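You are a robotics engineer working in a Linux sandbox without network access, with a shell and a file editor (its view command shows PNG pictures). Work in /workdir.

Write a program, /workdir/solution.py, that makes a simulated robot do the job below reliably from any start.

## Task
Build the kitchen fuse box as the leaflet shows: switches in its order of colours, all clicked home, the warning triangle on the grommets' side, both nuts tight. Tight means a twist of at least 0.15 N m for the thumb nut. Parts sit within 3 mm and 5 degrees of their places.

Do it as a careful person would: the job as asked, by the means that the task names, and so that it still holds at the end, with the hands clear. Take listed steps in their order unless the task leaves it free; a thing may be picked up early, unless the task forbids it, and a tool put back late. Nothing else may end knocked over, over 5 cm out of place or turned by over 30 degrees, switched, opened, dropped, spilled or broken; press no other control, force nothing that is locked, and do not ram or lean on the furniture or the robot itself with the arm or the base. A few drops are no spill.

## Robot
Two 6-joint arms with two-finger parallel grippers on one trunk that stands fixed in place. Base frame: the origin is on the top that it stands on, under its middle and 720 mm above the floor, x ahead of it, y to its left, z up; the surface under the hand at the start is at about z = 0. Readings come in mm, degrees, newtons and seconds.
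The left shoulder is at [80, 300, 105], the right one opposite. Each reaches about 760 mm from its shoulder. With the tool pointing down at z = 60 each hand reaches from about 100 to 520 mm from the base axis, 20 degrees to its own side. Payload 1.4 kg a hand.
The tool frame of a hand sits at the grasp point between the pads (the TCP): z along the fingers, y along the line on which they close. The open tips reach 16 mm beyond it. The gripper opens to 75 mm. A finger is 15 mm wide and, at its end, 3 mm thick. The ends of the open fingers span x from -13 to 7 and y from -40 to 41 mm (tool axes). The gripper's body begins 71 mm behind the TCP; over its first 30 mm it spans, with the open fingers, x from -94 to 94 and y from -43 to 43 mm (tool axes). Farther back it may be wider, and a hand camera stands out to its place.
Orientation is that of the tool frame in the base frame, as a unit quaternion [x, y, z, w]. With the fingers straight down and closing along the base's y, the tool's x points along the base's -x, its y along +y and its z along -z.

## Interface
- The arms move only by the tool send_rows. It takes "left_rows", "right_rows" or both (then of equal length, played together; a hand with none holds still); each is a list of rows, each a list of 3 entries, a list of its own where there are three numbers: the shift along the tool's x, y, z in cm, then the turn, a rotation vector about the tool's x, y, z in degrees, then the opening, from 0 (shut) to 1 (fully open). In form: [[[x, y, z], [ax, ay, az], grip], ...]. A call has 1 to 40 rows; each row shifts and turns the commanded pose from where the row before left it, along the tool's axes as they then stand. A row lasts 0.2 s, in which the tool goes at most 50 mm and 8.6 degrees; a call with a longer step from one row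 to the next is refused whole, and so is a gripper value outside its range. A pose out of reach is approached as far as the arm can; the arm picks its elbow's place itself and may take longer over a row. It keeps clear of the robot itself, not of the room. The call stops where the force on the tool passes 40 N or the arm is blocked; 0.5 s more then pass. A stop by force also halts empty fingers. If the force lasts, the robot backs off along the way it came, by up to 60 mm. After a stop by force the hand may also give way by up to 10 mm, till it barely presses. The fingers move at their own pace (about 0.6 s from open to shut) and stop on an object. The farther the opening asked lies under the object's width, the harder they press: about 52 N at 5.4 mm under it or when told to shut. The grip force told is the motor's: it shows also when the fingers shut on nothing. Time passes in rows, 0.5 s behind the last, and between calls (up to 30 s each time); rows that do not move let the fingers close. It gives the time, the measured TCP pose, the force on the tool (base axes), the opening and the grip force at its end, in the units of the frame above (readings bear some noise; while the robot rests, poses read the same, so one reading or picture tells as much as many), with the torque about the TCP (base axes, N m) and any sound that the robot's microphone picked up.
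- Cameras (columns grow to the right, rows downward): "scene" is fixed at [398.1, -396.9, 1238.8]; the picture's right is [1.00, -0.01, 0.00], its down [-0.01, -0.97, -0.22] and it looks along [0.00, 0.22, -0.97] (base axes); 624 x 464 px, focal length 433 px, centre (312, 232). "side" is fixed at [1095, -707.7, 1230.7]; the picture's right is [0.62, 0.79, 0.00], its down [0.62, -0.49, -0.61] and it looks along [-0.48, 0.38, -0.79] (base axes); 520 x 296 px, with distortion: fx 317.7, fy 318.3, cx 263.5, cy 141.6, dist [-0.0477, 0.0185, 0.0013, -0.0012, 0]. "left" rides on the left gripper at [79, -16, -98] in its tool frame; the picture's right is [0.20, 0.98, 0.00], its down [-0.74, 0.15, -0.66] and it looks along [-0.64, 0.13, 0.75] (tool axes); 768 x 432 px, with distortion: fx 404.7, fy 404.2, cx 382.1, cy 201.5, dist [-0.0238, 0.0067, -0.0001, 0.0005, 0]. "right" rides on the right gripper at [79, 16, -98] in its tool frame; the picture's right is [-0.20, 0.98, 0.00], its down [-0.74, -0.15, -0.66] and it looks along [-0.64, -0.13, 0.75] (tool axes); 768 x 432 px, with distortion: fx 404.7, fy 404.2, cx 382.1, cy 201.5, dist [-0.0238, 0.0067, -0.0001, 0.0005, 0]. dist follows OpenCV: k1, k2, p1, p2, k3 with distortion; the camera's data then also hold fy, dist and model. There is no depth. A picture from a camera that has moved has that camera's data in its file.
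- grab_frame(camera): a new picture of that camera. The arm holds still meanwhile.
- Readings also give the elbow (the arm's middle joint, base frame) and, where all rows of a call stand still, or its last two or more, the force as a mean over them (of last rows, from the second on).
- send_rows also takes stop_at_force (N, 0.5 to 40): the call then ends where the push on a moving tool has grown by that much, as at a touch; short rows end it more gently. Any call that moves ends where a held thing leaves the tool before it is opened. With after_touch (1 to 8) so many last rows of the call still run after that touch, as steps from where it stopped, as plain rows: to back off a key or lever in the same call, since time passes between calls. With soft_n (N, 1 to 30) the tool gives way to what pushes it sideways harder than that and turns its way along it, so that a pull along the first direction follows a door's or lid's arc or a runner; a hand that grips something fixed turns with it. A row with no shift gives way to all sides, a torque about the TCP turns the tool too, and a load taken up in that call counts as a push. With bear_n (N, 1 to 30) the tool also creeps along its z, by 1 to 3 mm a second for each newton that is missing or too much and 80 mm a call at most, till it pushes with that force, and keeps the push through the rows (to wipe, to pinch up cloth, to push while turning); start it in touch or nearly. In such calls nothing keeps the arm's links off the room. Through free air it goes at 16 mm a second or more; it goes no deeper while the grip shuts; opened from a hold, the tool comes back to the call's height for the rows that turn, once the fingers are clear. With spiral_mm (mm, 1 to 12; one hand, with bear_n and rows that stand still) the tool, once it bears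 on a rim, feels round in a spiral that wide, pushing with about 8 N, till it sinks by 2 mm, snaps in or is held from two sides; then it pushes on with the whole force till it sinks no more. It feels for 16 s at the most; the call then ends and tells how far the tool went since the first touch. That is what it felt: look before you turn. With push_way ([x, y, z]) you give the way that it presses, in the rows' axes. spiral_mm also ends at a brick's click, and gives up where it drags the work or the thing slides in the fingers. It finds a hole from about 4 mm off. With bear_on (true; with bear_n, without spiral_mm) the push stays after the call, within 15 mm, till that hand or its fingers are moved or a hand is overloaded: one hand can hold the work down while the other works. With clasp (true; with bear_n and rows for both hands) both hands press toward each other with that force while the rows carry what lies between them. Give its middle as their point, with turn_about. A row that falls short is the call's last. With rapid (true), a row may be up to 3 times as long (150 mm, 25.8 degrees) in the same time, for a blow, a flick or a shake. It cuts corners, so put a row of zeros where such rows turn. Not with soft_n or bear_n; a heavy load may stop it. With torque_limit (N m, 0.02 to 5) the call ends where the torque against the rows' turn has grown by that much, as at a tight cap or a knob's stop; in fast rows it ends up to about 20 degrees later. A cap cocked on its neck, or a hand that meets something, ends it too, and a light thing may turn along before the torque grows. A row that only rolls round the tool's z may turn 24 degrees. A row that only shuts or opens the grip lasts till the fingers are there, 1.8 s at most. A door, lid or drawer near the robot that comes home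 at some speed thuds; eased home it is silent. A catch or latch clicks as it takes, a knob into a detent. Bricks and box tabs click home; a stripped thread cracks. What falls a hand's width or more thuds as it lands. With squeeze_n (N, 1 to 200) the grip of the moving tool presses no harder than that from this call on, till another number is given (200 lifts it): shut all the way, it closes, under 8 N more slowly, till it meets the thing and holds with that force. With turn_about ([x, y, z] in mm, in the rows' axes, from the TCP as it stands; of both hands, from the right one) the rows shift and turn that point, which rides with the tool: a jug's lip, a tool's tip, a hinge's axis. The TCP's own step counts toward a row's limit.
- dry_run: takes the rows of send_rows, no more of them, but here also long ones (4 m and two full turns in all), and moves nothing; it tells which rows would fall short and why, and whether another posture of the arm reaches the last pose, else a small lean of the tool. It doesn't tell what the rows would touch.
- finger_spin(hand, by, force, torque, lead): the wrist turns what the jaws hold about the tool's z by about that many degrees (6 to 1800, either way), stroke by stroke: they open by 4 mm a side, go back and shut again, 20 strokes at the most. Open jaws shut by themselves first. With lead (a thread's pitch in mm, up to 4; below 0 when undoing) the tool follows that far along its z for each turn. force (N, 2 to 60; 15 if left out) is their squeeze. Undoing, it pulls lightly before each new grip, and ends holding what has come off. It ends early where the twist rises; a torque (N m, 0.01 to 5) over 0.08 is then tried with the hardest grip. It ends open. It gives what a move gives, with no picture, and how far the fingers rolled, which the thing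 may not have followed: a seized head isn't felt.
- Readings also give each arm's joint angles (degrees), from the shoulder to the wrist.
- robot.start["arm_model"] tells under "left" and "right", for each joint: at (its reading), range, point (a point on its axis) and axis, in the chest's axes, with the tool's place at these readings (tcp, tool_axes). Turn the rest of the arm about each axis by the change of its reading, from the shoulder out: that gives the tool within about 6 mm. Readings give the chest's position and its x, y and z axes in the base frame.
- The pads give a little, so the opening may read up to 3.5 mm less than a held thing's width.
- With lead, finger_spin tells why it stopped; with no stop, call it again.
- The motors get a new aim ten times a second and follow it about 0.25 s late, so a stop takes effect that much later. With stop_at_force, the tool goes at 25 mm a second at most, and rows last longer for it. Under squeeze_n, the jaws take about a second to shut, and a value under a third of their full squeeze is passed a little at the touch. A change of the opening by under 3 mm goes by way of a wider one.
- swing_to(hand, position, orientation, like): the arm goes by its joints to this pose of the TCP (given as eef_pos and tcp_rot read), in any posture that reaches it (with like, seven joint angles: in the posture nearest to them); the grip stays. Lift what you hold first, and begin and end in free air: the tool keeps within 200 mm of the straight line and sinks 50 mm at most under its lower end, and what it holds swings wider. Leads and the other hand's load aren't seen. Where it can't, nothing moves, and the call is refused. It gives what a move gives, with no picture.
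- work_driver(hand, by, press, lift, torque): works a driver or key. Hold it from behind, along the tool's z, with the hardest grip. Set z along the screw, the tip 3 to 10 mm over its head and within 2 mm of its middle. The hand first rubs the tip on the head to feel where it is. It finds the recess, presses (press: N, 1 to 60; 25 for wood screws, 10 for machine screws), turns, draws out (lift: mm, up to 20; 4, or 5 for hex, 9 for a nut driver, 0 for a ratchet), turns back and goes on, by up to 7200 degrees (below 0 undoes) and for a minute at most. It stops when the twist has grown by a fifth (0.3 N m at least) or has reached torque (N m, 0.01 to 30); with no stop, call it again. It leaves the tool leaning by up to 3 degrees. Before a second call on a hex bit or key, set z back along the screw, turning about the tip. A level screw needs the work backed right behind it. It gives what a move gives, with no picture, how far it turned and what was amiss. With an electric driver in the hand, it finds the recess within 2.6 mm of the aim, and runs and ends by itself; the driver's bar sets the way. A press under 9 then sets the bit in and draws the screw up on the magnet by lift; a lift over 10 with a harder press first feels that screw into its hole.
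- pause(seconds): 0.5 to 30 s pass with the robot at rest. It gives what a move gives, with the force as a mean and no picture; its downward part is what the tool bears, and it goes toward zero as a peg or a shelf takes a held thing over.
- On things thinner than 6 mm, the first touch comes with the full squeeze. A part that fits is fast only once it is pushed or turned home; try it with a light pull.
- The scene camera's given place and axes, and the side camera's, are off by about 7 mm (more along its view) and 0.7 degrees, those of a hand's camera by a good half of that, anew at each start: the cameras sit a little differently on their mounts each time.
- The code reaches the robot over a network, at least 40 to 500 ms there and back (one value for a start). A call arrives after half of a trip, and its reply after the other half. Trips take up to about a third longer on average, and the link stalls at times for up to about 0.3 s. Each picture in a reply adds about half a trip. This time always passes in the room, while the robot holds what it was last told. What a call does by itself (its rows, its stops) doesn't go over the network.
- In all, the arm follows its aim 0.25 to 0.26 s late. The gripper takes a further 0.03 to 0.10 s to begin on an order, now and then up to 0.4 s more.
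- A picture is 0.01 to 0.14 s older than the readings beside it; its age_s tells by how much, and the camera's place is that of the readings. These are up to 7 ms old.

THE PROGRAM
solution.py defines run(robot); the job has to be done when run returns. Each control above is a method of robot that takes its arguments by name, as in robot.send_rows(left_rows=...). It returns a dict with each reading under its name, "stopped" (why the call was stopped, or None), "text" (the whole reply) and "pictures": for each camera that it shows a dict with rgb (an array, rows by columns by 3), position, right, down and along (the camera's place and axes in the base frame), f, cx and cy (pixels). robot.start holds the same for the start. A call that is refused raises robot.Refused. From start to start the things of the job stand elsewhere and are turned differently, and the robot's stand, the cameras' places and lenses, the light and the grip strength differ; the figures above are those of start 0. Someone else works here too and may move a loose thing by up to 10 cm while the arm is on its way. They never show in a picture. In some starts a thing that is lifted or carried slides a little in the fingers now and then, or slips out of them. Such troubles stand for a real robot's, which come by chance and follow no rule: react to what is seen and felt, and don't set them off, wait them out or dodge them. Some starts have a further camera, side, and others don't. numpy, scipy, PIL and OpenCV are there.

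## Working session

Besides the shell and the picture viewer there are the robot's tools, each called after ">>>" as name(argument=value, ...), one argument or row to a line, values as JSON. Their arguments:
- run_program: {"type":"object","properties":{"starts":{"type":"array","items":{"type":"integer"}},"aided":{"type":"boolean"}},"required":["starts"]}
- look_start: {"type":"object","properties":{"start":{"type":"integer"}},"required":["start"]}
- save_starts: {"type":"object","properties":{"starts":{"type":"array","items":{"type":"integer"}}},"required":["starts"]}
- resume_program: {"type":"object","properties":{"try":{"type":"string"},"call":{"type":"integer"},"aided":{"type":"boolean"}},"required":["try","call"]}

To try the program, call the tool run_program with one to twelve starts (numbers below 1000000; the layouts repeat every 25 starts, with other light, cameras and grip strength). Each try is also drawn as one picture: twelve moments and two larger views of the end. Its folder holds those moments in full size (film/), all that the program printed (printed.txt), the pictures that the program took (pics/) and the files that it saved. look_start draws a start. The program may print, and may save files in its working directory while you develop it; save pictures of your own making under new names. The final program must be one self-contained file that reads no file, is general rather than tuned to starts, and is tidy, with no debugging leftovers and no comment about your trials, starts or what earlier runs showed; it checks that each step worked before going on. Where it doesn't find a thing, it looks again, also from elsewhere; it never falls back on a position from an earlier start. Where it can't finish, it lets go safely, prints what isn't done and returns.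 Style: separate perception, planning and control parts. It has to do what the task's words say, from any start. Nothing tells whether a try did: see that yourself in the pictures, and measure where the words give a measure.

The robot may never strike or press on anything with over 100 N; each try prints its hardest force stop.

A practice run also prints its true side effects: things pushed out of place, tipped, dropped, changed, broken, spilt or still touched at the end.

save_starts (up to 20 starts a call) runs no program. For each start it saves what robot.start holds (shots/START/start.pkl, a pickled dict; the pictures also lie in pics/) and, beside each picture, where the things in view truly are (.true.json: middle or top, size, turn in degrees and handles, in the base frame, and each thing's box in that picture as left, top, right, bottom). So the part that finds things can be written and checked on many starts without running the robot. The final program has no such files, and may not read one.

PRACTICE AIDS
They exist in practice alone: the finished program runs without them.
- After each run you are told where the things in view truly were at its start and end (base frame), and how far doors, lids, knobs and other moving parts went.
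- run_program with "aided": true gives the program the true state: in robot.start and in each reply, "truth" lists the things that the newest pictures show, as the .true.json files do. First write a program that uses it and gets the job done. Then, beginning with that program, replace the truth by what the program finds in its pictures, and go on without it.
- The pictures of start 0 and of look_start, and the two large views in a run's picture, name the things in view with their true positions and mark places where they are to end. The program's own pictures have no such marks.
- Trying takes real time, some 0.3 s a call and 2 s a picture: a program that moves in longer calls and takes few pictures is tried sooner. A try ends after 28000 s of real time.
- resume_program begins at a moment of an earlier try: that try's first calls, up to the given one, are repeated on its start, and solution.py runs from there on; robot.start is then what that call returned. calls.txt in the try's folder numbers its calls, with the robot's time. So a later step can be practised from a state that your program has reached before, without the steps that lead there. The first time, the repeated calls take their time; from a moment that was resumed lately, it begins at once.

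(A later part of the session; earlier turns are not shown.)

```bash
cd /workdir; cat src/45_space.py src/47_transfer.py
```

```text
# ======================================================================================================
# Planning: free space and paths
# ======================================================================================================


class Space:
    """The table and the things on it, as obstacles."""

    FAR = 30.0

    def __init__(self, things):
        self.things = []
        for thing in things:
            corners = apply(thing.pose, thing.shape.corners)
            self.things.append((thing.shape, inverse(thing.pose).astype(np.float32), corners.min(0), corners.max(0)))

    def room(self, centres, radii, table=True):
        """For each set of balls, with centres given as sets by 3 by balls, the least distance from the obstacles."""
        centres, radii = centres.astype(np.float32), radii.astype(np.float32)
        lows, highs = (centres - radii).min(2), (centres + radii).max(2)
        result = np.minimum(lows[:, 2], self.FAR) if table else np.full(len(centres), self.FAR, np.float32)
        for shape, inward, low, high in self.things:
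            near = np.flatnonzero(np.maximum(lows - high, low - highs).max(1) < result)
            if len(near):
                local = inward[:3, :3] @ centres[near] + inward[:3, 3:]
                middle, half = (v[:, None].astype(np.float32) for v in (shape.middle, shape.high - shape.middle))
                rows, which = np.nonzero((np.abs(local - middle) - half).max(1) - radii < result[near, None])
                if len(rows):
                    np.minimum.at(result, near[rows], shape.distance(local[rows, :, which]) - radii[which])
        return result.astype(float)

    def clearance(self, poses, balls, table=True):
        """For each pose, the least distance from the obstacles of balls (x, y, z, radius) that ride with it."""
        columns = np.vstack([balls.T[:3], np.ones(len(balls))], dtype=np.float32)
        return self.room(poses[:, :3].astype(np.float32) @ columns, balls[:, 3], table)


PARKED = np.array([-55, -20, 92, 72, 90, 0.0])
LINK_RADII = np.array([42, 42, 52, 48, 42, 42, 42, 45.0])


def link_centres(points):
    """Centres of balls that cover the upper arm and the forearm, from the points on the joints' axes."""
    return np.stack([points[..., joint, :] + share * (points[..., joint + 1, :] - points[..., joint, :])
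                     for joint, shares in ((1, (0.5, 0.75, 1)), (2, (0.2, 0.4, 0.6, 0.8, 1))) for share in shares], -2)


def from_rod(centres, start, end):
    along = (end - start)[..., None, :]
    share = np.clip(((centres - start[..., None, :]) * along).sum(-1) / (along ** 2).sum(-1), 0, 1)
    return np.linalg.norm(centres - start[..., None, :] - share[..., None] * along, axis=-1)


def body_clearance(model, joints, opening):
    """For an array of postures, about how far the arm is from its own body, the mast and the other arm when parked."""
    tool, points, _ = model.chain(joints)
    # A ball is x, y, z, radius and the share of the opening by which it moves along y.
    pairs = [(1, 10, 6, 12, 0.5), (-10, 2, -44, 26, 0.5), (-8, 43, -55, 30, 0), (-66, 40, -64, 34, 0)]
    balls = np.array([(x, side * y, z, radius, side * share) for x, y, z, radius, share in pairs for side in (-1, 1)]
                     + [(-37, 0, -123, 38, 0), (81, 17 if model.side == 'right' else -17, -110, 27, 0)])
    centres = apply(tool, balls[:, :3]) + (np.reshape(opening, (-1, 1)) * balls[:, 4])[..., None] * tool[:, None, :3, 1]
    plates = [np.linalg.norm(np.maximum(np.abs(centres - model.base * [1, side, 1] + [3, 0, 0]) - [32, 104, 54], 0), axis=-1) for side in (1, -1)]
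    own = plates + [from_rod(centres, np.array([0, 0, -50.0]), np.array([0, 0, 45.0])) - 45,
                    np.linalg.norm(centres - points[:, 1:2], axis=-1) - 40, from_rod(centres, points[:, 1], points[:, 2]) - 28]
    centres, radii = np.concatenate([centres, points[:, 4:], link_centres(points)], 1), np.r_[balls[:, 3], 45, 45, LINK_RADII]
    other = model.chain(PARKED)[1] * [1, -1, 1]
    foreign = [np.linalg.norm(centres[..., :2], axis=-1) - 20] + [from_rod(centres, *other[i:i + 2]) - 60 for i in (1, 2)]
    return np.minimum((np.min(own, 0) - balls[:, 3]).min(1), (np.min(foreign, 0) - radii).min(1))


def strain(hand, poses, opening):
    """For an array of tool poses, a cost that grows near the joints' limits and the robot's body; inf beyond them."""
    joints = hand.readings_for(poses)
    leeway = hand.model.leeway(joints)
    cost = np.full(leeway.shape, np.inf)
    reached = (leeway > 2.5) & (joints[..., 2] > 14)
    body = body_clearance(hand.model, joints[reached], np.broadcast_to(opening, cost.shape)[reached])
    stretch = np.maximum(45 - joints[reached][:, 2], 0) / 20
    cost[reached] = np.where(body > 8, (np.maximum(9 - leeway[reached], 0) / 4) ** 2 + (np.maximum(24 - body, 0) / 8) ** 2 + stretch, np.inf)
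    return cost


def swept(hand, a, b):
    """How far the hand and its load move between postures, roughly."""
    first, second = hand.model.forward(a), hand.model.forward(b)
    return np.linalg.norm(first[..., :3, 3] - second[..., :3, 3], axis=-1) + 1.5 * np.abs(a - b).max(-1)


def leaned(hand, pose, limit=45, leeway=4):
    """The posture for a pose, with the fingers leaning outward about the tool's point as little as reach demands."""
    axis = np.cross(unit((pose[:3, 3] - hand.model.base) * [1, 1, 0]), [0, 0, 1])
    joints = hand.readings_for(np.array([about(pose[:3, 3], turn(axis, angle)) @ pose for angle in np.linspace(0, limit, 16)]))
    reached = np.flatnonzero(hand.model.leeway(joints) > leeway)
    return joints[reached[0]] if len(reached) else None


def stepping_stones(hand, start, goal, spare, seed):
    """Postures above both ends of a path and high over the table, and a number of spare ones at random."""
    stones = []
    for joints in (start, goal):
        pose = hand.pose_at(joints)
        inward = unit((hand.model.base - pose[:3, 3]) * [1, 1, 0])
        for rise, back in ((15, 0), (35, 0), (65, 0), (100, 0), (135, 0), (35, 40), (80, 70), (120, 120), (70, -50)):
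            stones.append(leaned(hand, shift(*(inward * back + [0, 0, rise])) @ pose))
        stones.append(leaned(hand, pose @ shift(z=-45)))
    for share, middle in itertools.product((0, 0.5, 1), ([-15, 98, 72, 90], [-5, 75, 72, 90], [10, 62, 72, 90])):
        ends = start + share * (goal - start)
        stones.append(np.r_[ends[0], middle, ends[5]])
    stones = np.array([stone for stone in stones if stone is not None])
    random = np.random.default_rng(seed)
    pool = np.vstack([stones, start, goal])
    extra = pool[random.integers(len(pool), size=spare)] + random.normal(size=(spare, 6)) * [8, 8, 8, 10, 10, 20]
    stones = np.vstack([stones, extra])
    return stones[hand.model.leeway(stones) > 3]


def find_path(hand, space, balls, opening, goal):
    """Postures, one for each row of a call, that take the hand and its load to a goal; None where none is found.

    The path keeps a margin that grows with the distance from its ends, and it is slower where room is scarce.
    """
    def room(joints):
        links = link_centres(hand.model.chain(joints)[1]).swapaxes(1, 2)
        return np.min([space.clearance(hand.pose_at(joints), balls), space.room(links, LINK_RADII),
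                       np.maximum(body_clearance(hand.model, joints, opening) - 2, -1)], 0)

    def needed(joints):
        return np.min([np.minimum(0.6 * own, own - 0.5) + 0.12 * swept(hand, joints, end) for own, end in zip(own_room, ends)]
                      + [np.full(len(joints), 13.0)], 0)

    def leg(a, b):
        return a + np.linspace(0, 1, int(swept(hand, a, b) / 7) + 2)[:, None] * (b - a)

    ends = np.array([hand.joints, goal])
    own_room = room(ends)
    for spare in (0, 60, 250):
        stones = stepping_stones(hand, *ends, spare, spare)
        nodes = np.vstack([ends, stones[room(stones) > needed(stones)]])
        costs = swept(hand, nodes[:, None], nodes[None]) + 25
        checked = np.zeros(costs.shape, bool)
        for _ in range(250):
            lengths, before = dijkstra(costs, indices=0, return_predecessors=True)
            if lengths[1] > 1e5:
                break
            route = [1]
            while route[0] != 0:
                route.insert(0, before[route[0]])
            open_legs = [(i, j) for i, j in zip(route, route[1:]) if not checked[i, j]]
            if not open_legs:
                postures = np.vstack([leg(nodes[i], nodes[j]) for i, j in zip(route, route[1:])])
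                return paced(hand, postures, room(postures))
            for i, j in open_legs:
                postures = leg(nodes[i], nodes[j])
                free = room(postures)
                costs[i, j] = costs[j, i] = costs[i, j] * (1 + np.maximum(25 - free, 0).mean() / 10) if (free > needed(postures)).all() else 1e6
                checked[i, j] = checked[j, i] = True
    return None


def paced(hand, postures, room):
    """A path's postures spaced out in time: slowly at its ends and corners and near obstacles."""
    steps = swept(hand, postures[:-1], postures[1:])
    done = np.cumsum(steps)
    corners = np.r_[0, done[steps < 1e-6], done[-1]]
    speed = np.minimum(6 + 1.4 * np.maximum(room[1:], 0), 12 + 0.6 * np.abs(done[:, None] - corners).min(1))
    clock = np.r_[0, np.cumsum(np.maximum(steps / speed, np.abs(np.diff(postures, axis=0)).max(1) / 7) + 1e-6)]
    times = np.linspace(0, clock[-1], int(clock[-1]) + 2)[1:]
    return np.array([np.interp(times, clock, column) for column in postures.T]).T


# ======================================================================================================
# Planning: which hand takes a part how, and where it is set down on its way
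# ======================================================================================================

LIFT = shift(z=10)
SPARES = (13, 7)
LOOSE = 5
NUT_OPENING = 38


class Move:
    """One hand brings a part with one grasp to a target: its seat (in the box's frame) or a place on the table."""

    def __init__(self, hand, grasp, way, target, cost):
        self.hand, self.grasp, self.way, self.target, self.cost = hand, grasp, way, target, cost


def crowding(room, wanted):
    """Cost of having less room than wanted; inf with next to none."""
    return np.where(room > 0.4, 3 * (np.maximum(wanted - room, 0) / wanted) ** 2, np.inf)


def between(start, end, count):
    """Poses on the straight way from one pose to another, the end among them."""
    rotation = to_twist(inverse(start) @ end) * [0, 0, 0, 1, 1, 1]
    return np.array([shift(*(end - start)[:3, 3] * share) @ start @ from_twist(rotation * share) for share in np.linspace(0, 1, count + 1)[1:]])


def skin_balls(shape, pose=np.eye(4)):
    return np.pad(apply(pose, shape.skin), ((0, 0), (0, 1)))


def fingers_spare(space, pose, grasp):
    """How much wider than the part the fingers best open to take it at a pose, and the cost of the room left."""
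    tool = pose @ grasp.pose
    tools = np.array([tool, *between(tool, tool @ grasp.back, 3), LIFT @ tool])
    costs = [crowding(space.clearance(tools, hand_hull(grasp.opening(spare)), False).min(), 7) + (SPARES[0] - spare) / 5 for spare in SPARES]
    return SPARES[np.argmin(costs)], float(min(costs))


def seat_room(space, seat, tool, width):
    """The least room of the fingers on the last stretch into a seat, where the tool has the given pose, and as they let go."""
    tools = np.array([shift(z=rise) @ tool for rise in np.linspace(0, seat.entry[-1][2, 3], 4)])
    return min(space.clearance(tools, hand_hull(opening), False).min() for opening in (width - 2, width + LOOSE))


class Transfer:
    """Finds the cheapest chain of moves that brings a part to its seat.

    The graph's nodes are holds (a hand and a grasp) and places on the table; room is checked only along chains tried.
    """

    RELAY = 7.0

    def __init__(self, hands, space, box, seat, banned=()):
        self.hands, self.space, self.box, self.seat, self.kind = hands, space, box, seat, seat.kind
        self.holds = [(hand, grasp) for hand in hands for grasp in self.kind.grasps]
        self.tools = np.array([grasp.pose for grasp in self.kind.grasps])
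        self.backs = np.array([grasp.back for grasp in self.kind.grasps])
        self.own = np.array([np.inf if hold in banned else hold[1].cost for hold in self.holds])
        self.lifting = self.own + [np.inf if grasp.weak else 0 for _, grasp in self.holds]
        self.seated = [seat.pose @ twin for twin in self.kind.twins]
        self.at_seat = np.array([self._seat_costs(pose) for pose in self.seated])
        if seat.way == 'screw':
            self.at_seat += 12 * np.minimum(self.at_seat / 6, 1).mean(0) - 4
        self.places, self.at_places = [], np.zeros((0, len(self.holds)))
        self.checked = set()

    def _strain(self, variants, usable):
        """For each hold the worst strain over variants of the tool poses, which are arrays ending in grasps by 4 by 4."""
        costs = []
        for hand in self.hands:
            cost = np.where(np.broadcast_to(usable, variants[0].shape[:-2]), 0.0, np.inf)
            openings = np.broadcast_to([grasp.opening(SPARES[0]) for grasp in self.kind.grasps], cost.shape)
            for poses in variants:
                alive = np.isfinite(cost)
                cost[alive] = np.maximum(cost[alive], strain(hand, poses[alive], openings[alive]))
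            costs.append(cost)
        return np.concatenate(costs, -1)

    def _seat_costs(self, pose):
        variants = [self.box @ offset @ pose @ self.tools for offset in (np.eye(4), self.seat.entry[-1])]
        slants = np.array([grasp.slant for grasp in self.kind.grasps])
        penalty = (slants / (30 if self.seat.way == 'screw' else 60)) ** 2
        return self._strain(variants, slants < 62) + np.tile(penalty, len(self.hands))

    def _table_costs(self, poses):
        """For poses that are alike but for their place and heading on the table, the costs of all holds."""
        tools = poses[:, None] @ self.tools
        hulls = [hand_hull(grasp.opening(SPARES[0])) for grasp in self.kind.grasps]
        heights = np.array([(hull[:, :3] @ tool[2, :3] + tool[2, 3] - hull[:, 3]).min() for tool, hull in zip(tools[0], hulls)])
        slants = np.degrees(np.arccos(np.clip(-tools[0, :, 2, 2], -1, 1)))
        extra = crowding(heights, 2.5) + (slants / 50) ** 2
        return self._strain([tools, tools @ self.backs, LIFT @ tools], np.isfinite(extra)) + np.tile(extra, len(self.hands))

    def _add_places(self, poses, limit):
        """Adds up to so many of the poses as places, where the part has room."""
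        poses = poses[np.random.default_rng(0).permutation(len(poses))[:4 * limit]]
        room = self.space.clearance(poses, skin_balls(self.kind.shape), False)
        chosen = np.flatnonzero(room > 9)[:limit]
        if len(chosen):
            self.places += list(poses[chosen])
            self.at_places = np.vstack([self.at_places, self._table_costs(poses[chosen]) + (Space.FAR - room[chosen, None]) / 20])

    def _add_free_places(self, rests):
        """Places between the arms and in open ground before each, at a number of headings."""
        spots = np.array([(x, y, 0) for x in range(140, 441, 50) for y in range(-560, 561, 40)], float)
        reach = np.min([np.linalg.norm(spots - hand.model.base, axis=1) for hand in self.hands], 0)
        room = self.space.clearance(np.array([shift(*spot) for spot in spots]), np.array([[0, 0, 5, 25.0]]), False)
        shared, open_ground = (room > 0) & (np.abs(spots[:, 1]) < 130), (room >= Space.FAR) & (spots[:, 1] % 80 == 0)
        spots = spots[(shared | open_ground) & (reach > 150) & (reach < 430)]
        for rest in rests:
            self._add_places(np.array([planar(x, y, yaw) @ rest for x, y, _ in spots for yaw in range(0, 360, 30)]), 300)

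    def first_move(self, pose):
        """The first move of the best chain from a pose on the table; None where there is no chain."""
        at_start = self._table_costs(pose[None])[0]
        direct = self._search(pose, at_start + self.lifting, 0)
        if direct and direct.cost < self.RELAY + 3:
            return direct
        upright = pose[2, 2] > 0.9 and self.kind.steady[0] is self.kind.rests[0]
        self._add_free_places(self.kind.steady[:1] if upright else self.kind.steady)
        return self._search(pose, at_start + self.lifting, 3) or self._drag(pose, at_start + self.own)

    def onward_move(self, hand, grasp, seated):
        """Where a hand that holds the part already should take it; to the seat only if seated allows it."""
        self._add_free_places(self.kind.steady)
        holding = np.array([0 if hold == (hand, grasp) else np.inf for hold in self.holds])
        return self._search(None, holding, 3, 0 if seated else 1)

    def aside_move(self, pose, away_from):
        """A move to a free place well away from a point."""
        self._add_free_places([rest for rest in self.kind.steady if rest[2, :3] @ pose[2, :3] > 0.9])
        far = np.linalg.norm(np.array(self.places)[:, :2, 3] - away_from[:2], axis=1) > 260
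        self.at_places[~far] = np.inf
        return self._search(pose, self._table_costs(pose[None])[0] + self.lifting, 3, 1)

    def _drag(self, pose, at_start):
        """A short slide over the table to a place from which a chain goes on."""
        first = len(self.places)
        steps = [planar(x, y, 0) @ about(pose[:3, 3], turn('z', yaw)) @ pose for yaw in (0, -25, 25, -50, 50)
                 for x, y in itertools.product(range(-150, 151, 30), repeat=2)]
        self._add_places(np.array(steps), 400)
        balls = skin_balls(self.kind.shape)
        least = min(5, self.space.clearance(pose[None], balls, False)[0] - 1)
        barred = np.zeros(self.at_places.shape)
        barred[:first] = np.inf
        barred[first:] += np.array([[sum(gap(pose, place)) / 60] for place in self.places[first:]]).reshape(-1, 1)
        for _ in range(300):
            move = self._search(pose, at_start, 3, 1, barred)
            if move is None:
                return None
            index, hold = next(i for i, place in enumerate(self.places) if place is move.target), self.holds.index((move.hand, move.grasp))
            poses = between(pose, move.target, 16)
            tools = poses @ move.grasp.pose
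            if self.space.clearance(poses, balls, False).min() < least:
                barred[index] = np.inf
            elif self.space.clearance(tools, hand_hull(move.grasp.width), False).min() < 2 or np.isinf(strain(move.hand, tools, move.grasp.width)).any():
                barred[index, hold] = np.inf
            else:
                return Move(move.hand, move.grasp, 'drag', move.target, move.cost)
        return None

    def _search(self, pose, at_start, most, least=0, first_leg=0.0):
        """The first move of the cheapest chain with so many stops at most and least; first_leg adds to the first stop's costs."""
        count, at_start, started = len(self.tools), at_start.copy(), set()
        for _ in range(3000):
            total, links = self._cheapest(at_start, most if self.places else 0, least, first_leg)
            if not links:
                return None
            fresh = [link for link in links if (*link[:2], link[2] % count) not in self.checked | started]
            if not fresh:
                (_, _, hold), (where, index, _) = links[:2]
                return Move(*self.holds[hold], where, (self.seated if where == 'seat' else self.places)[index], total)
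            where, index, hold = fresh[0]
            (started if where == 'start' else self.checked).add((where, index, hold % count))
            grasp, alike = self.holds[hold][1], slice(hold % count, None, count)
            if where == 'seat':
                room = seat_room(self.space, self.seat, self.box @ self.seated[index] @ grasp.pose, grasp.width)
                self.at_seat[index, alike] += crowding(room, 3)
            elif where == 'place':
                self.at_places[index, alike] += fingers_spare(self.space, self.places[index], grasp)[1]
            elif pose is not None:
                at_start[alike] += fingers_spare(self.space, pose, grasp)[1]
        return None

    def _cheapest(self, at_start, most, least, first_leg):
        """Total cost and links (where, index, hold) of the cheapest chain; no links where there is none."""
        onward = self.at_seat.min(0)
        totals, steps = [at_start + onward + (np.inf if least else 0)], []
        for stops in range(most):
            if min(total.min() for total in totals) < (stops + 1) * self.RELAY:
                break
            usable = np.flatnonzero(np.isfinite(onward + self.lifting))
            if not len(usable):
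                break
            taking = self.at_places[:, usable] + (onward + self.lifting)[usable]
            leaving = self.at_places + taking.min(1, keepdims=True) + self.RELAY
            steps.append((leaving, usable[taking.argmin(1)]))
            onward = leaving.min(0)
            totals.append(at_start + ((leaving + first_leg).min(0) if np.ndim(first_leg) else onward))
        stops, hold = np.unravel_index(np.argmin(totals), np.shape(totals))
        if np.isinf(totals[stops][hold]):
            return np.inf, []
        total, links = float(totals[stops][hold]), [('start', 0, hold)]
        for leaving, taken in steps[:stops][::-1]:
            place = (leaving[:, hold] + (first_leg[:, hold] if np.ndim(first_leg) and len(links) == 1 else 0)).argmin()
            links += [('place', place, hold), ('place', place, taken[place])]
            hold = taken[place]
        return total, links + [('seat', self.at_seat[:, hold].argmin(), hold)]



def pressing_attitude(hand, space, spot):
    """The best turn of the shut hand for pressing down on a spot; None where it cannot get there."""
    attitudes = ATTITUDES[ATTITUDES[:, 2, 2] < -0.75]
    tools = shift(*spot) @ attitudes @ shift(*-FINGERTIP)
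    costs = np.maximum(strain(hand, shift(z=-8) @ tools, 0), strain(hand, shift(z=20) @ tools, 0)) + 30 * (1 + attitudes[:, 2, 2])
    order = np.argsort(costs)[:60]
    costs = costs[order] + crowding(space.clearance(shift(z=4) @ tools[order], hand_hull(0)), 4)
    return attitudes[order[costs.argmin()]] if np.isfinite(costs.min()) else None


def stroke(hand, space, nut, grip):
    """Poses of the tool along the longest clockwise sweep about a nut's axis for which it has reach and room.

    The grip is the tool's pose in the nut's frame.
    """
    poses = np.array([nut @ turn('z', -angle) @ grip for angle in range(0, 360, 8)])
    free = np.isfinite(strain(hand, poses, NUT_OPENING) + strain(hand, shift(z=12) @ poses, NUT_OPENING))
    free &= space.clearance(shift(z=3) @ poses, hand_hull(NUT_OPENING)) > 1
    lengths = [np.argmin(np.roll(free, -first)) for first in range(len(poses))]
    return np.roll(poses, -np.argmax(lengths), 0)[:max(lengths)]
```

```bash
cd /workdir; cat src/50_arm.py src/60_skills.py src/70_job.py
```

```text
# ======================================================================================================
# Control: one arm
# ======================================================================================================


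class Trouble(Exception):
    """A step did not go as planned."""


class Friction:
    """Learns how far each joint's aim has to lead it, by direction and load."""

    def __init__(self):
        self.factors = np.array([[0, -0.1, -0.1, -0.05, 0, 0], [0.6, 1.05, 1.05, 1.15, 1.15, 0.95],
                                 [0, -0.045, 0, 0, 0, 0], [0, 0.14, 0.1, 0.2, 0, 0]]).T
        self.covariance = np.tile(np.diag([0.08, 0.25, 0.03, 0.04]) ** 2, (6, 1, 1))

    @staticmethod
    def features(directions, weight):
        load = weight - [0, 4.2, 5.2, 0.2, 0, 0]
        return np.stack([np.ones(6), directions, load, directions * load], 1)

    def lead(self, directions, weight):
        return (self.features(directions, weight) * self.factors).sum(1)

    def learn(self, directions, weight, lags):
        self.covariance += np.diag([0.01, 0.015, 0, 0]) ** 2
        for joint, features in enumerate(self.features(directions, weight)):
            if directions[joint]:
                link = self.covariance[joint] @ features
                gain = link / (features @ link + 0.18 ** 2)
                self.factors[joint] += gain * np.clip(lags[joint] - features @ self.factors[joint], -0.6, 0.6)
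                self.covariance[joint] -= np.outer(gain, link)


class Arm:
    """Moves one arm by its joints, making up for their friction and their softness."""

    STIFFNESS = np.array([80.0, 80.0, 80.0, 10.0, 10.0, 10.0])
    JUMP = np.array([0.09, 0.17, 0.17, 0.14, 0.12, 0.15])

    def __init__(self, robot, hand):
        self.robot, self.hand, self.side, self.model = robot, hand, hand.side, hand.model
        self.grip = 1.0
        self.friction = Friction()
        self.reply, self.heard, self.aim = robot.start, '', None
        self.regain_aim()

    def read(self, reply):
        """Takes in a reply's readings; the tool's position refines the rounded joint angles."""
        self.reply = reply
        self.heard += reply.get('heard') or ''
        joints = np.array(reply[self.side + '_joint angles'])[self.model.USED]
        tool = self.model.forward(joints)
        jacobian = tool[:3, :3] @ self.model.jacobian(joints)[:3]
        miss = np.array(reply[self.side + '_eef_pos']) - tool[:3, 3]
        self.hand.moved_to(joints + jacobian.T @ np.linalg.solve(jacobian @ jacobian.T + 6 * np.eye(3), miss))
        self.hand.opening = reply[self.side + '_grip_width']

    def rows(self, postures, start):
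        """Rows that take the commanded pose through the postures."""
        rows = []
        for pose in self.model.forward(np.clip(postures, *(self.model.limits + [0.7, -0.7]).T)):
            count = int(max(gap(start, pose)[0] / 48, gap(start, pose)[1] / 8.4)) + 1
            for remaining in range(count, 0, -1):
                step = to_twist(inverse(start) @ pose) / remaining
                rows.append([(step[:3] / 10).tolist(), np.degrees(step[3:]).tolist(), float(self.grip)])
                start = start @ from_twist(step)
        return rows

    def send(self, postures, **limits):
        rows = self.rows(postures, self.aim)
        for first in range(0, len(rows), 40):
            batch = rows[first:first + 40]
            reply = self.robot.send_rows(**{self.side + '_rows': batch}, **limits)
            for move, rotation, _ in batch:
                self.aim = self.aim @ from_twist(np.r_[np.array(move) * 10, np.radians(rotation)])
            self.read(reply)
            if reply['stopped'] or 'out of reach' in reply['text']:
                self.regain_aim()
                raise Trouble(reply['stopped'] or 'the arm fell short')

    def regain_aim(self):
        """Gives the arm a known aim where it stands; rows only tell changes, so their small losses add up."""
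        aim = self.model.forward(self.hand.joints + self.lead(self.hand.joints))
        try:
            self.read(self.robot.swing_to(hand=self.side, position=aim[:3, 3].tolist(), like=self.reply[self.side + '_joint angles'],
                                          orientation=Rotation.from_matrix(aim[:3, :3]).as_quat().tolist()))
        except self.robot.Refused:
            pass
        self.aim = aim

    def lead(self, joints, directions=0.0):
        return self.friction.lead(np.zeros(6) + directions, self.model.weight(joints))

    def follow(self, postures, learn=True):
        """Goes through the postures and comes to rest at the last, with no pull left on the joints."""
        path = np.vstack([self.hand.joints, postures])
        directions = np.clip(np.diff(path, axis=0) / 0.03, -1, 1)
        aims = [joints + self.lead(joints, way) for joints, way in zip(path[1:], directions)]
        first = path[0] + self.lead(path[0], 0.8 * directions[0])
        self.send([first] + aims + [aims[-1]] * 3 + [path[-1] + self.lead(path[-1])])
        if learn:
            run = path[-1] - path[max(0, len(path) - 5)]
            sure = (np.abs(run) > 0.5) & (run * directions[-1] >= np.abs(run))
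            self.friction.learn(np.where(sure, directions[-1], 0), self.model.weight(path[-1]), aims[-1] - self.hand.joints)

    def straight(self, pose, step=6.0, learn=True):
        """Moves the tool along a straight line to where it truly has the pose."""
        distance, angle = gap(self.hand.pose, pose)
        postures = [leaned(self.hand, stage, 15, 1.5) for stage in between(self.hand.pose, pose, int(max(distance, 3 * angle) / step) + 1)]
        if any(posture is None for posture in postures):
            raise Trouble('the pose is out of reach')
        self.follow(postures, learn)

    def settle(self, pose, point, tolerance, tries=10):
        """Nudges the tool to a pose with as few joints as will do, since each moves in small jumps.

        What counts is the error at a point of the tool's frame; the tolerance is a twist in the room's axes.
        """
        subsets, stuck = np.array(list(itertools.product([False, True], repeat=6))[1:]), np.zeros(6)
        for attempt in range(tries + 1):
            here = self.hand.pose @ shift(*point)
            scale = np.kron(np.eye(2), here[:3, :3]) / tolerance[:, None]
            error = scale @ to_twist(inverse(here) @ pose @ shift(*point))
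            if np.abs(error).max() < 1 + 0.05 * attempt or attempt == tries:
                return float(np.abs(error).max())
            jacobian = scale @ adjoint(shift(*np.negative(point))) @ self.model.jacobian(self.hand.joints)
            options = []
            for subset in subsets:
                step = np.zeros(6)
                step[subset] = np.linalg.lstsq(jacobian[:, subset], error, rcond=None)[0]
                step = np.sign(step) * np.maximum(np.abs(step), 1.3 * self.JUMP)
                options.append((((error - jacobian @ step) ** 2).sum() + ((jacobian * self.JUMP * subset) ** 2).sum(), step))
            step = min(options, key=lambda option: option[0])[1]
            start = self.hand.joints
            aim = start + step + self.lead(start, np.sign(step)) + np.where(stuck * step > 0, stuck, 0)
            kick = np.sign(step) * np.maximum(0.45 - np.abs(step), 0)
            self.send([aim + kick, aim, aim, start + step + self.lead(start)])
            stayed = (self.hand.joints - start) * step < 0.3 * step ** 2
            stuck = np.where(step == 0, stuck, np.clip(stuck + 0.2 * np.sign(step), -0.8, 0.8) * stayed)

    def give(self, joints, force, point):
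        """By how much the joints' aims must lie beyond a posture for a point of the tool to push down with a force."""
        force = -force * self.hand.pose_at(joints)[2, :3]
        torques = np.degrees(self.model.jacobian(joints)).T @ np.r_[force, np.cross(point, force)] / 1000
        return np.degrees(torques / self.STIFFNESS)

    def sweep(self, poses, force, point, limit):
        """Rolls through the poses while pushing down; tells whether the twist against it reached a limit, in N m."""
        path = np.vstack([self.hand.joints, self.hand.readings_for(poses)])
        directions = np.clip(np.diff(path, axis=0) / 0.1, -1, 1)
        aims = [joints + self.lead(joints, way) + self.give(joints, force, point) for joints, way in zip(path[1:], directions)]
        try:
            self.send(aims + [aims[-1]] * 2, torque_limit=limit)
        except Trouble as trouble:
            if 'torque' in str(trouble) or 'twist' in str(trouble):
                return True
            raise
        twist = np.radians(path[-1] - self.hand.joints)[5] * self.STIFFNESS[5]
        self.relax()
        return twist > limit

    def push(self, pose, force, point):
        """Pushes down with a point of the tool, which stands about at the pose; a tremor frees the joints' friction."""
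        joints = self.hand.readings_for(pose)
        aim = joints + self.give(joints, force, point)
        self.send([aim + self.lead(joints, way) for way in (0.7, -0.7, 0.7, -0.7, 0)])

    def relax(self):
        self.send([self.hand.joints + self.lead(self.hand.joints)] * 2)

    def set_grip(self, opening, squeeze=200):
        self.grip = float(np.clip(opening / FULL_OPENING, 0, 1))
        self.read(self.robot.send_rows(**{self.side + '_rows': [[[0, 0, 0], [0, 0, 0], self.grip]]}, squeeze_n=squeeze))

# ======================================================================================================
# Control: skills of one hand
# ======================================================================================================


class Worker:
    """One arm that looks, takes, carries and fits parts."""

    PROBES = ((0, 0), (0, 0), (0.8, 0.6), (-0.8, -0.6), (0.6, -0.9), (-0.6, 0.9))
    NUT_SQUEEZE = 24
    TIGHT = 0.2

    def __init__(self, world, hand):
        self.world, self.hand, self.arm = world, hand, Arm(world.robot, hand)
        self.load, self.grasp = None, None

    def travel(self, goals):
        """Goes by a free path to the first of the postures to which there is one."""
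        opening = round(self.grasp.width if self.load else self.arm.grip * FULL_OPENING)
        balls = hand_hull(opening, 6)
        if self.load:
            balls = np.vstack([balls, skin_balls(self.load.shape, self.load.local)])
        for goal in [goal for goal in goals if goal is not None][:3]:
            path = find_path(self.hand, self.world.space(self.load), balls, opening, goal)
            if path is not None:
                self.arm.follow(path)
                return self.arm.regain_aim()
        raise Trouble('there is no free path')

    def park(self):
        goals = [PARKED + [more, 0, 0, 0, 0, 0] for more in (0, 15, -15)]
        if min(np.abs(goal - self.hand.joints).max() for goal in goals) > 5:
            self.travel(goals)

    def look_at(self, piece, distance, near=None, used=()):
        """Goes to where the camera sees a piece well, and gives the view."""
        points = apply(piece.pose, piece.shape.skin)
        points = points[points[:, 2] >= np.median(points[:, 2])]
        points = points[::len(points) // 40 + 1]
        self.travel(viewpoints(self.hand, self.world.things(), points, distance, self.hand.joints if near is None else near, used))
        return self.look()

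    def look(self):
        view = self.world.look(self.hand)
        self.world.refine(view, self.world.box)
        return view

    def check_loose(self, view, part):
        """Makes sure that a part on the table is about where it is thought to be."""
        self.world.belief.loosen(part, on_table(part.pose, 1.5, 2))
        if not self.world.refine(view, part).good:
            raise Trouble(f'the {part.kind.name} is not where it was')

    def take(self, part, grasp):
        """Grips a part that lies on the table."""
        spare = fingers_spare(self.world.space(part), part.pose, grasp)[0]
        self.check_loose(self.look_at(part, 220, leaned(self.hand, part.pose @ grasp.pose @ grasp.back)), part)
        self.arm.grip = grasp.opening(spare) / FULL_OPENING
        self.travel([leaned(self.hand, part.pose @ grasp.pose @ grasp.back, 15)])
        self.check_loose(self.look(), part)
        self.arm.settle(part.pose @ grasp.pose @ grasp.back, PAD, spreads(1.3, 4, 2, 2), 3)
        self.arm.straight(part.pose @ grasp.pose, 5)
        self.arm.settle(part.pose @ grasp.pose, PAD, spreads(0.9, 1, 1.2, 1.5), 4)
        self.arm.set_grip(0)
        if not grasp.width - 4.5 < self.hand.opening < grasp.width + 2:
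            raise Trouble(f'the fingers missed the {part.kind.name}')
        self.world.attach(part, self.hand, grasp)
        self.load, self.grasp = part, grasp

    def watch(self):
        """Looks at the held part and what lies round it."""
        view = self.look()
        self.world.allow_slip(self.load)
        if not self.world.refine(view, self.load).good:
            raise Trouble(f'the {self.load.kind.name} is not in the fingers as it should be')

    def tool_for(self, pose):
        """The tool's pose that gives the held part a pose."""
        return pose @ inverse(self.load.local)

    def let_go(self, spare, way):
        """Opens the fingers a little and draws them back to a pose."""
        self.arm.set_grip(self.grasp.opening(spare))
        self.load = self.grasp = None
        self.arm.straight(way, learn=False)

    def set_down(self, place):
        """Carries the held part to a place on the table and leaves it there."""
        part = self.load
        self.arm.straight(LIFT @ self.hand.pose, learn=False)
        self.travel([leaned(self.hand, self.tool_for(LIFT @ place), 15)])
        self.watch()
        self.arm.settle(self.tool_for(LIFT @ place), part.local[:3, 3], spreads(4, 3, 1, 3), 3)
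        self.arm.straight(self.tool_for(shift(z=-1) @ place), 3, False)
        self.arm.push(self.tool_for(place), 3, apply(part.local, part.shape.middle))
        self.arm.relax()
        self.world.put_down(part)
        self.let_go(fingers_spare(self.world.space(part), part.pose, self.grasp)[0], self.hand.pose @ self.grasp.back)

    def height(self, seat, part):
        """How far above its seat a part is thought to be."""
        return seat.miss(inverse(self.world.box.pose) @ part.pose)[2]

    def insert(self, seat, target):
        """Carries the held part to its seat, where it is to have the target pose, and fits it."""
        def tool(offset):
            return self.tool_for(self.world.box.pose @ offset @ target)

        part = self.load
        if seat.way == 'screw':
            target = inverse(self.world.box.pose) @ self.nut_stroke(seat, inverse(part.local))[1] @ part.local
        self.arm.straight(LIFT @ self.hand.pose, learn=False)
        self.travel([leaned(self.hand, tool(seat.entry[0]), 15)])
        self.watch()
        for x, y in self.PROBES:
            probe = shift(x, y)
            self.arm.straight(tool(probe @ seat.entry[-1]), 4)
            self.watch()
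            self.arm.settle(tool(probe @ seat.entry[-1]), part.local[:3, 3], spreads(0.5, 1.5, 0.7, 0.7))
            self.arm.heard = ''
            if (self.start_thread if seat.way == 'screw' else self.drive)(seat, tool(probe)):
                break
        else:
            self.arm.straight(tool(seat.entry[0]), 4, False)
            raise Trouble(f'the {part.kind.name} does not go in')
        self.world.put_in(part)
        seat.part = part
        if seat.way == 'screw':
            grasp, self.load, self.grasp = self.grasp, None, None
            return self.tighten(seat, grasp)
        self.let_go(LOOSE + 1, shift(z=18) @ self.hand.pose)

    def bear_down(self, seat, pose, point, height):
        """Pushes ever harder toward a pose of the tool, till there is a click or the height shows that it is of no use."""
        try:
            for force in (4, 8, 12, 17, 23):
                if 'snap' in self.arm.heard or (force > 8 and (height() > seat.catch or seat.way == 'slide' and height() < 0.8)):
                    break
                self.arm.push(shift(z=max(height(), 0) - 1) @ pose, force, point)
        except Trouble:
            pass
        self.arm.relax()

    def drive(self, seat, tool):
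        """Lowers the held part into its seat and pushes it home; tells whether it went in."""
        self.arm.straight(tool, 2.5, False)
        self.bear_down(seat, tool, self.load.local[:3, 3], lambda: self.height(seat, self.load))
        if 'snap' in self.arm.heard:
            seat.home = True
            return True
        self.watch()
        return self.height(seat, self.load) < seat.catch

    def nut_stroke(self, seat, grip):
        """The tool's poses for a stroke on a nut at the height of its seat."""
        others = [part for part in (self.load, seat.part) if part]
        poses = stroke(self.hand, self.world.space(*others), self.world.box.pose @ seat.pose, grip)
        if len(poses) < 5:
            raise Trouble('there is no room to turn the nut')
        return poses

    def start_thread(self, seat, tool):
        """Sets the held nut on its stud and gives it a first turn; tells whether a light pull finds it fast."""
        nut, point = self.load, self.load.local[:3, 3]
        self.arm.straight(shift(z=5) @ tool, 2.5, False)
        self.arm.push(shift(z=self.height(seat, nut) - 1) @ tool, 3, point)
        height = self.height(seat, nut)
        if height > seat.catch:
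            return False
        poses = self.nut_stroke(seat, inverse(nut.local))
        self.arm.sweep(shift(z=height - 0.5) @ poses, 3, point, 0.5)
        before = self.hand.pose
        self.arm.push(shift(z=3) @ before, -4, point)
        fast = self.hand.pose[2, 3] - before[2, 3] < 3.5
        self.arm.push(before, 0, point)
        if not fast:
            self.arm.follow(self.hand.readings_for(shift(z=height + 3) @ poses[::-1]), False)
        return fast

    def tighten(self, seat, grasp):
        """Turns a nut down stroke by stroke, from its side; the fingers' squeeze is such that they slip once it is tight."""
        nut, poses, slipped = seat.part, self.nut_stroke(seat, grasp.pose), 0
        for count in range(3200 // (8 * len(poses)) + 3):
            level = shift(z=max(self.height(seat, nut), 0))
            self.arm.set_grip(NUT_OPENING)
            self.arm.follow(self.hand.readings_for(np.vstack([shift(z=2) @ level @ poses[::-1], level @ poses[:1]])), False)
            self.arm.regain_aim()
            if slipped == 2 or count % 3 == 0:
                self.world.belief.loosen(nut, np.r_[0.3, 0.3, 1.5, 0, 0, 0])
                if not self.world.refine(self.look(), nut).good:
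                    raise Trouble('the nut is not on its stud')
                poses = self.nut_stroke(seat, grasp.pose)
            if slipped == 2:
                seat.home = True
                return self.arm.straight(shift(z=22) @ self.hand.pose, learn=False)
            self.arm.settle(level @ poses[0], PAD, spreads(1.8, 2, 3, 6), 2)
            self.arm.set_grip(0, self.NUT_SQUEEZE + 6 * slipped)
            slipped += self.arm.sweep(level @ poses, 1, PAD, self.TIGHT)
        raise Trouble('the nut does not get tight')

    def press(self, seat):
        """Presses a part that is in its seat home, with the tips of the shut fingers."""
        def tool(height):
            return shift(*apply(seat.part.pose, seat.spot) + [0, 0, height]) @ attitude @ shift(*-FINGERTIP)

        attitude = pressing_attitude(self.hand, self.world.space(), apply(seat.part.pose, seat.spot))
        if attitude is None:
            raise Trouble(f'the {seat.kind.name} is out of reach')
        self.arm.set_grip(0)
        self.travel([leaned(self.hand, tool(14), 15)])
        self.world.refine(self.look(), seat.part)
        self.arm.settle(tool(8), FINGERTIP, spreads(1, 2, 3, 4), 4)
        self.arm.heard = ''
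        self.arm.straight(tool(0), 2.5, False)
        self.bear_down(seat, tool(-1), FINGERTIP, lambda: 1.0)
        seat.home |= 'snap' in self.arm.heard
        self.arm.straight(tool(20), learn=False)

    def inspect(self, seat):
        """Looks at a part in the box; gives the twist by which it is off its seat, or None if it is not seen there."""
        self.arm.grip = 1.0
        if seat.home:
            seat.part.local = shift(*-seat.miss(seat.part.local)[:3]) @ seat.part.local
        self.world.belief.reset(seat.part, spreads(1.5, 1.5, 1.5, 1.5))
        used = []
        for _ in range(3):
            view = self.look_at(seat.part, 220, used=used)
            if self.world.refine(view, seat.part).good:
                return seat.miss(seat.part.local)
            used.append(view.pose[:3, 3])
        return None

# ======================================================================================================
# The job
# ======================================================================================================


class Job:
    def __init__(self, robot):
        self.world, self.seats = World(robot), leaflet_seats()
        self.workers = {hand: Worker(self.world, hand) for hand in self.world.hands}

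    def worker(self, hand):
        """The worker for a hand, with the other arm out of its way."""
        for other, worker in self.workers.items():
            if other is not hand:
                worker.park()
        return self.workers[hand]

    def fill(self, seat):
        for _ in range(5):
            moves = [(Transfer(self.world.hands, self.world.space(part), self.world.box.pose, seat).first_move(part.pose), part)
                     for part in self.world.loose(seat.kind)]
            move, part = min((pair for pair in moves if pair[0]), key=lambda pair: pair[0].cost)
            worker = self.worker(move.hand)
            worker.take(part, move.grasp)
            if move.way == 'seat':
                worker.insert(seat, move.target)
                print('MISS', fmt(worker.inspect(seat)), seat.home)
                if seat.way == 'click' and not seat.home:
                    worker.press(seat)
                    print('MISS', fmt(worker.inspect(seat)), seat.home)
                return
            worker.set_down(move.target)
```

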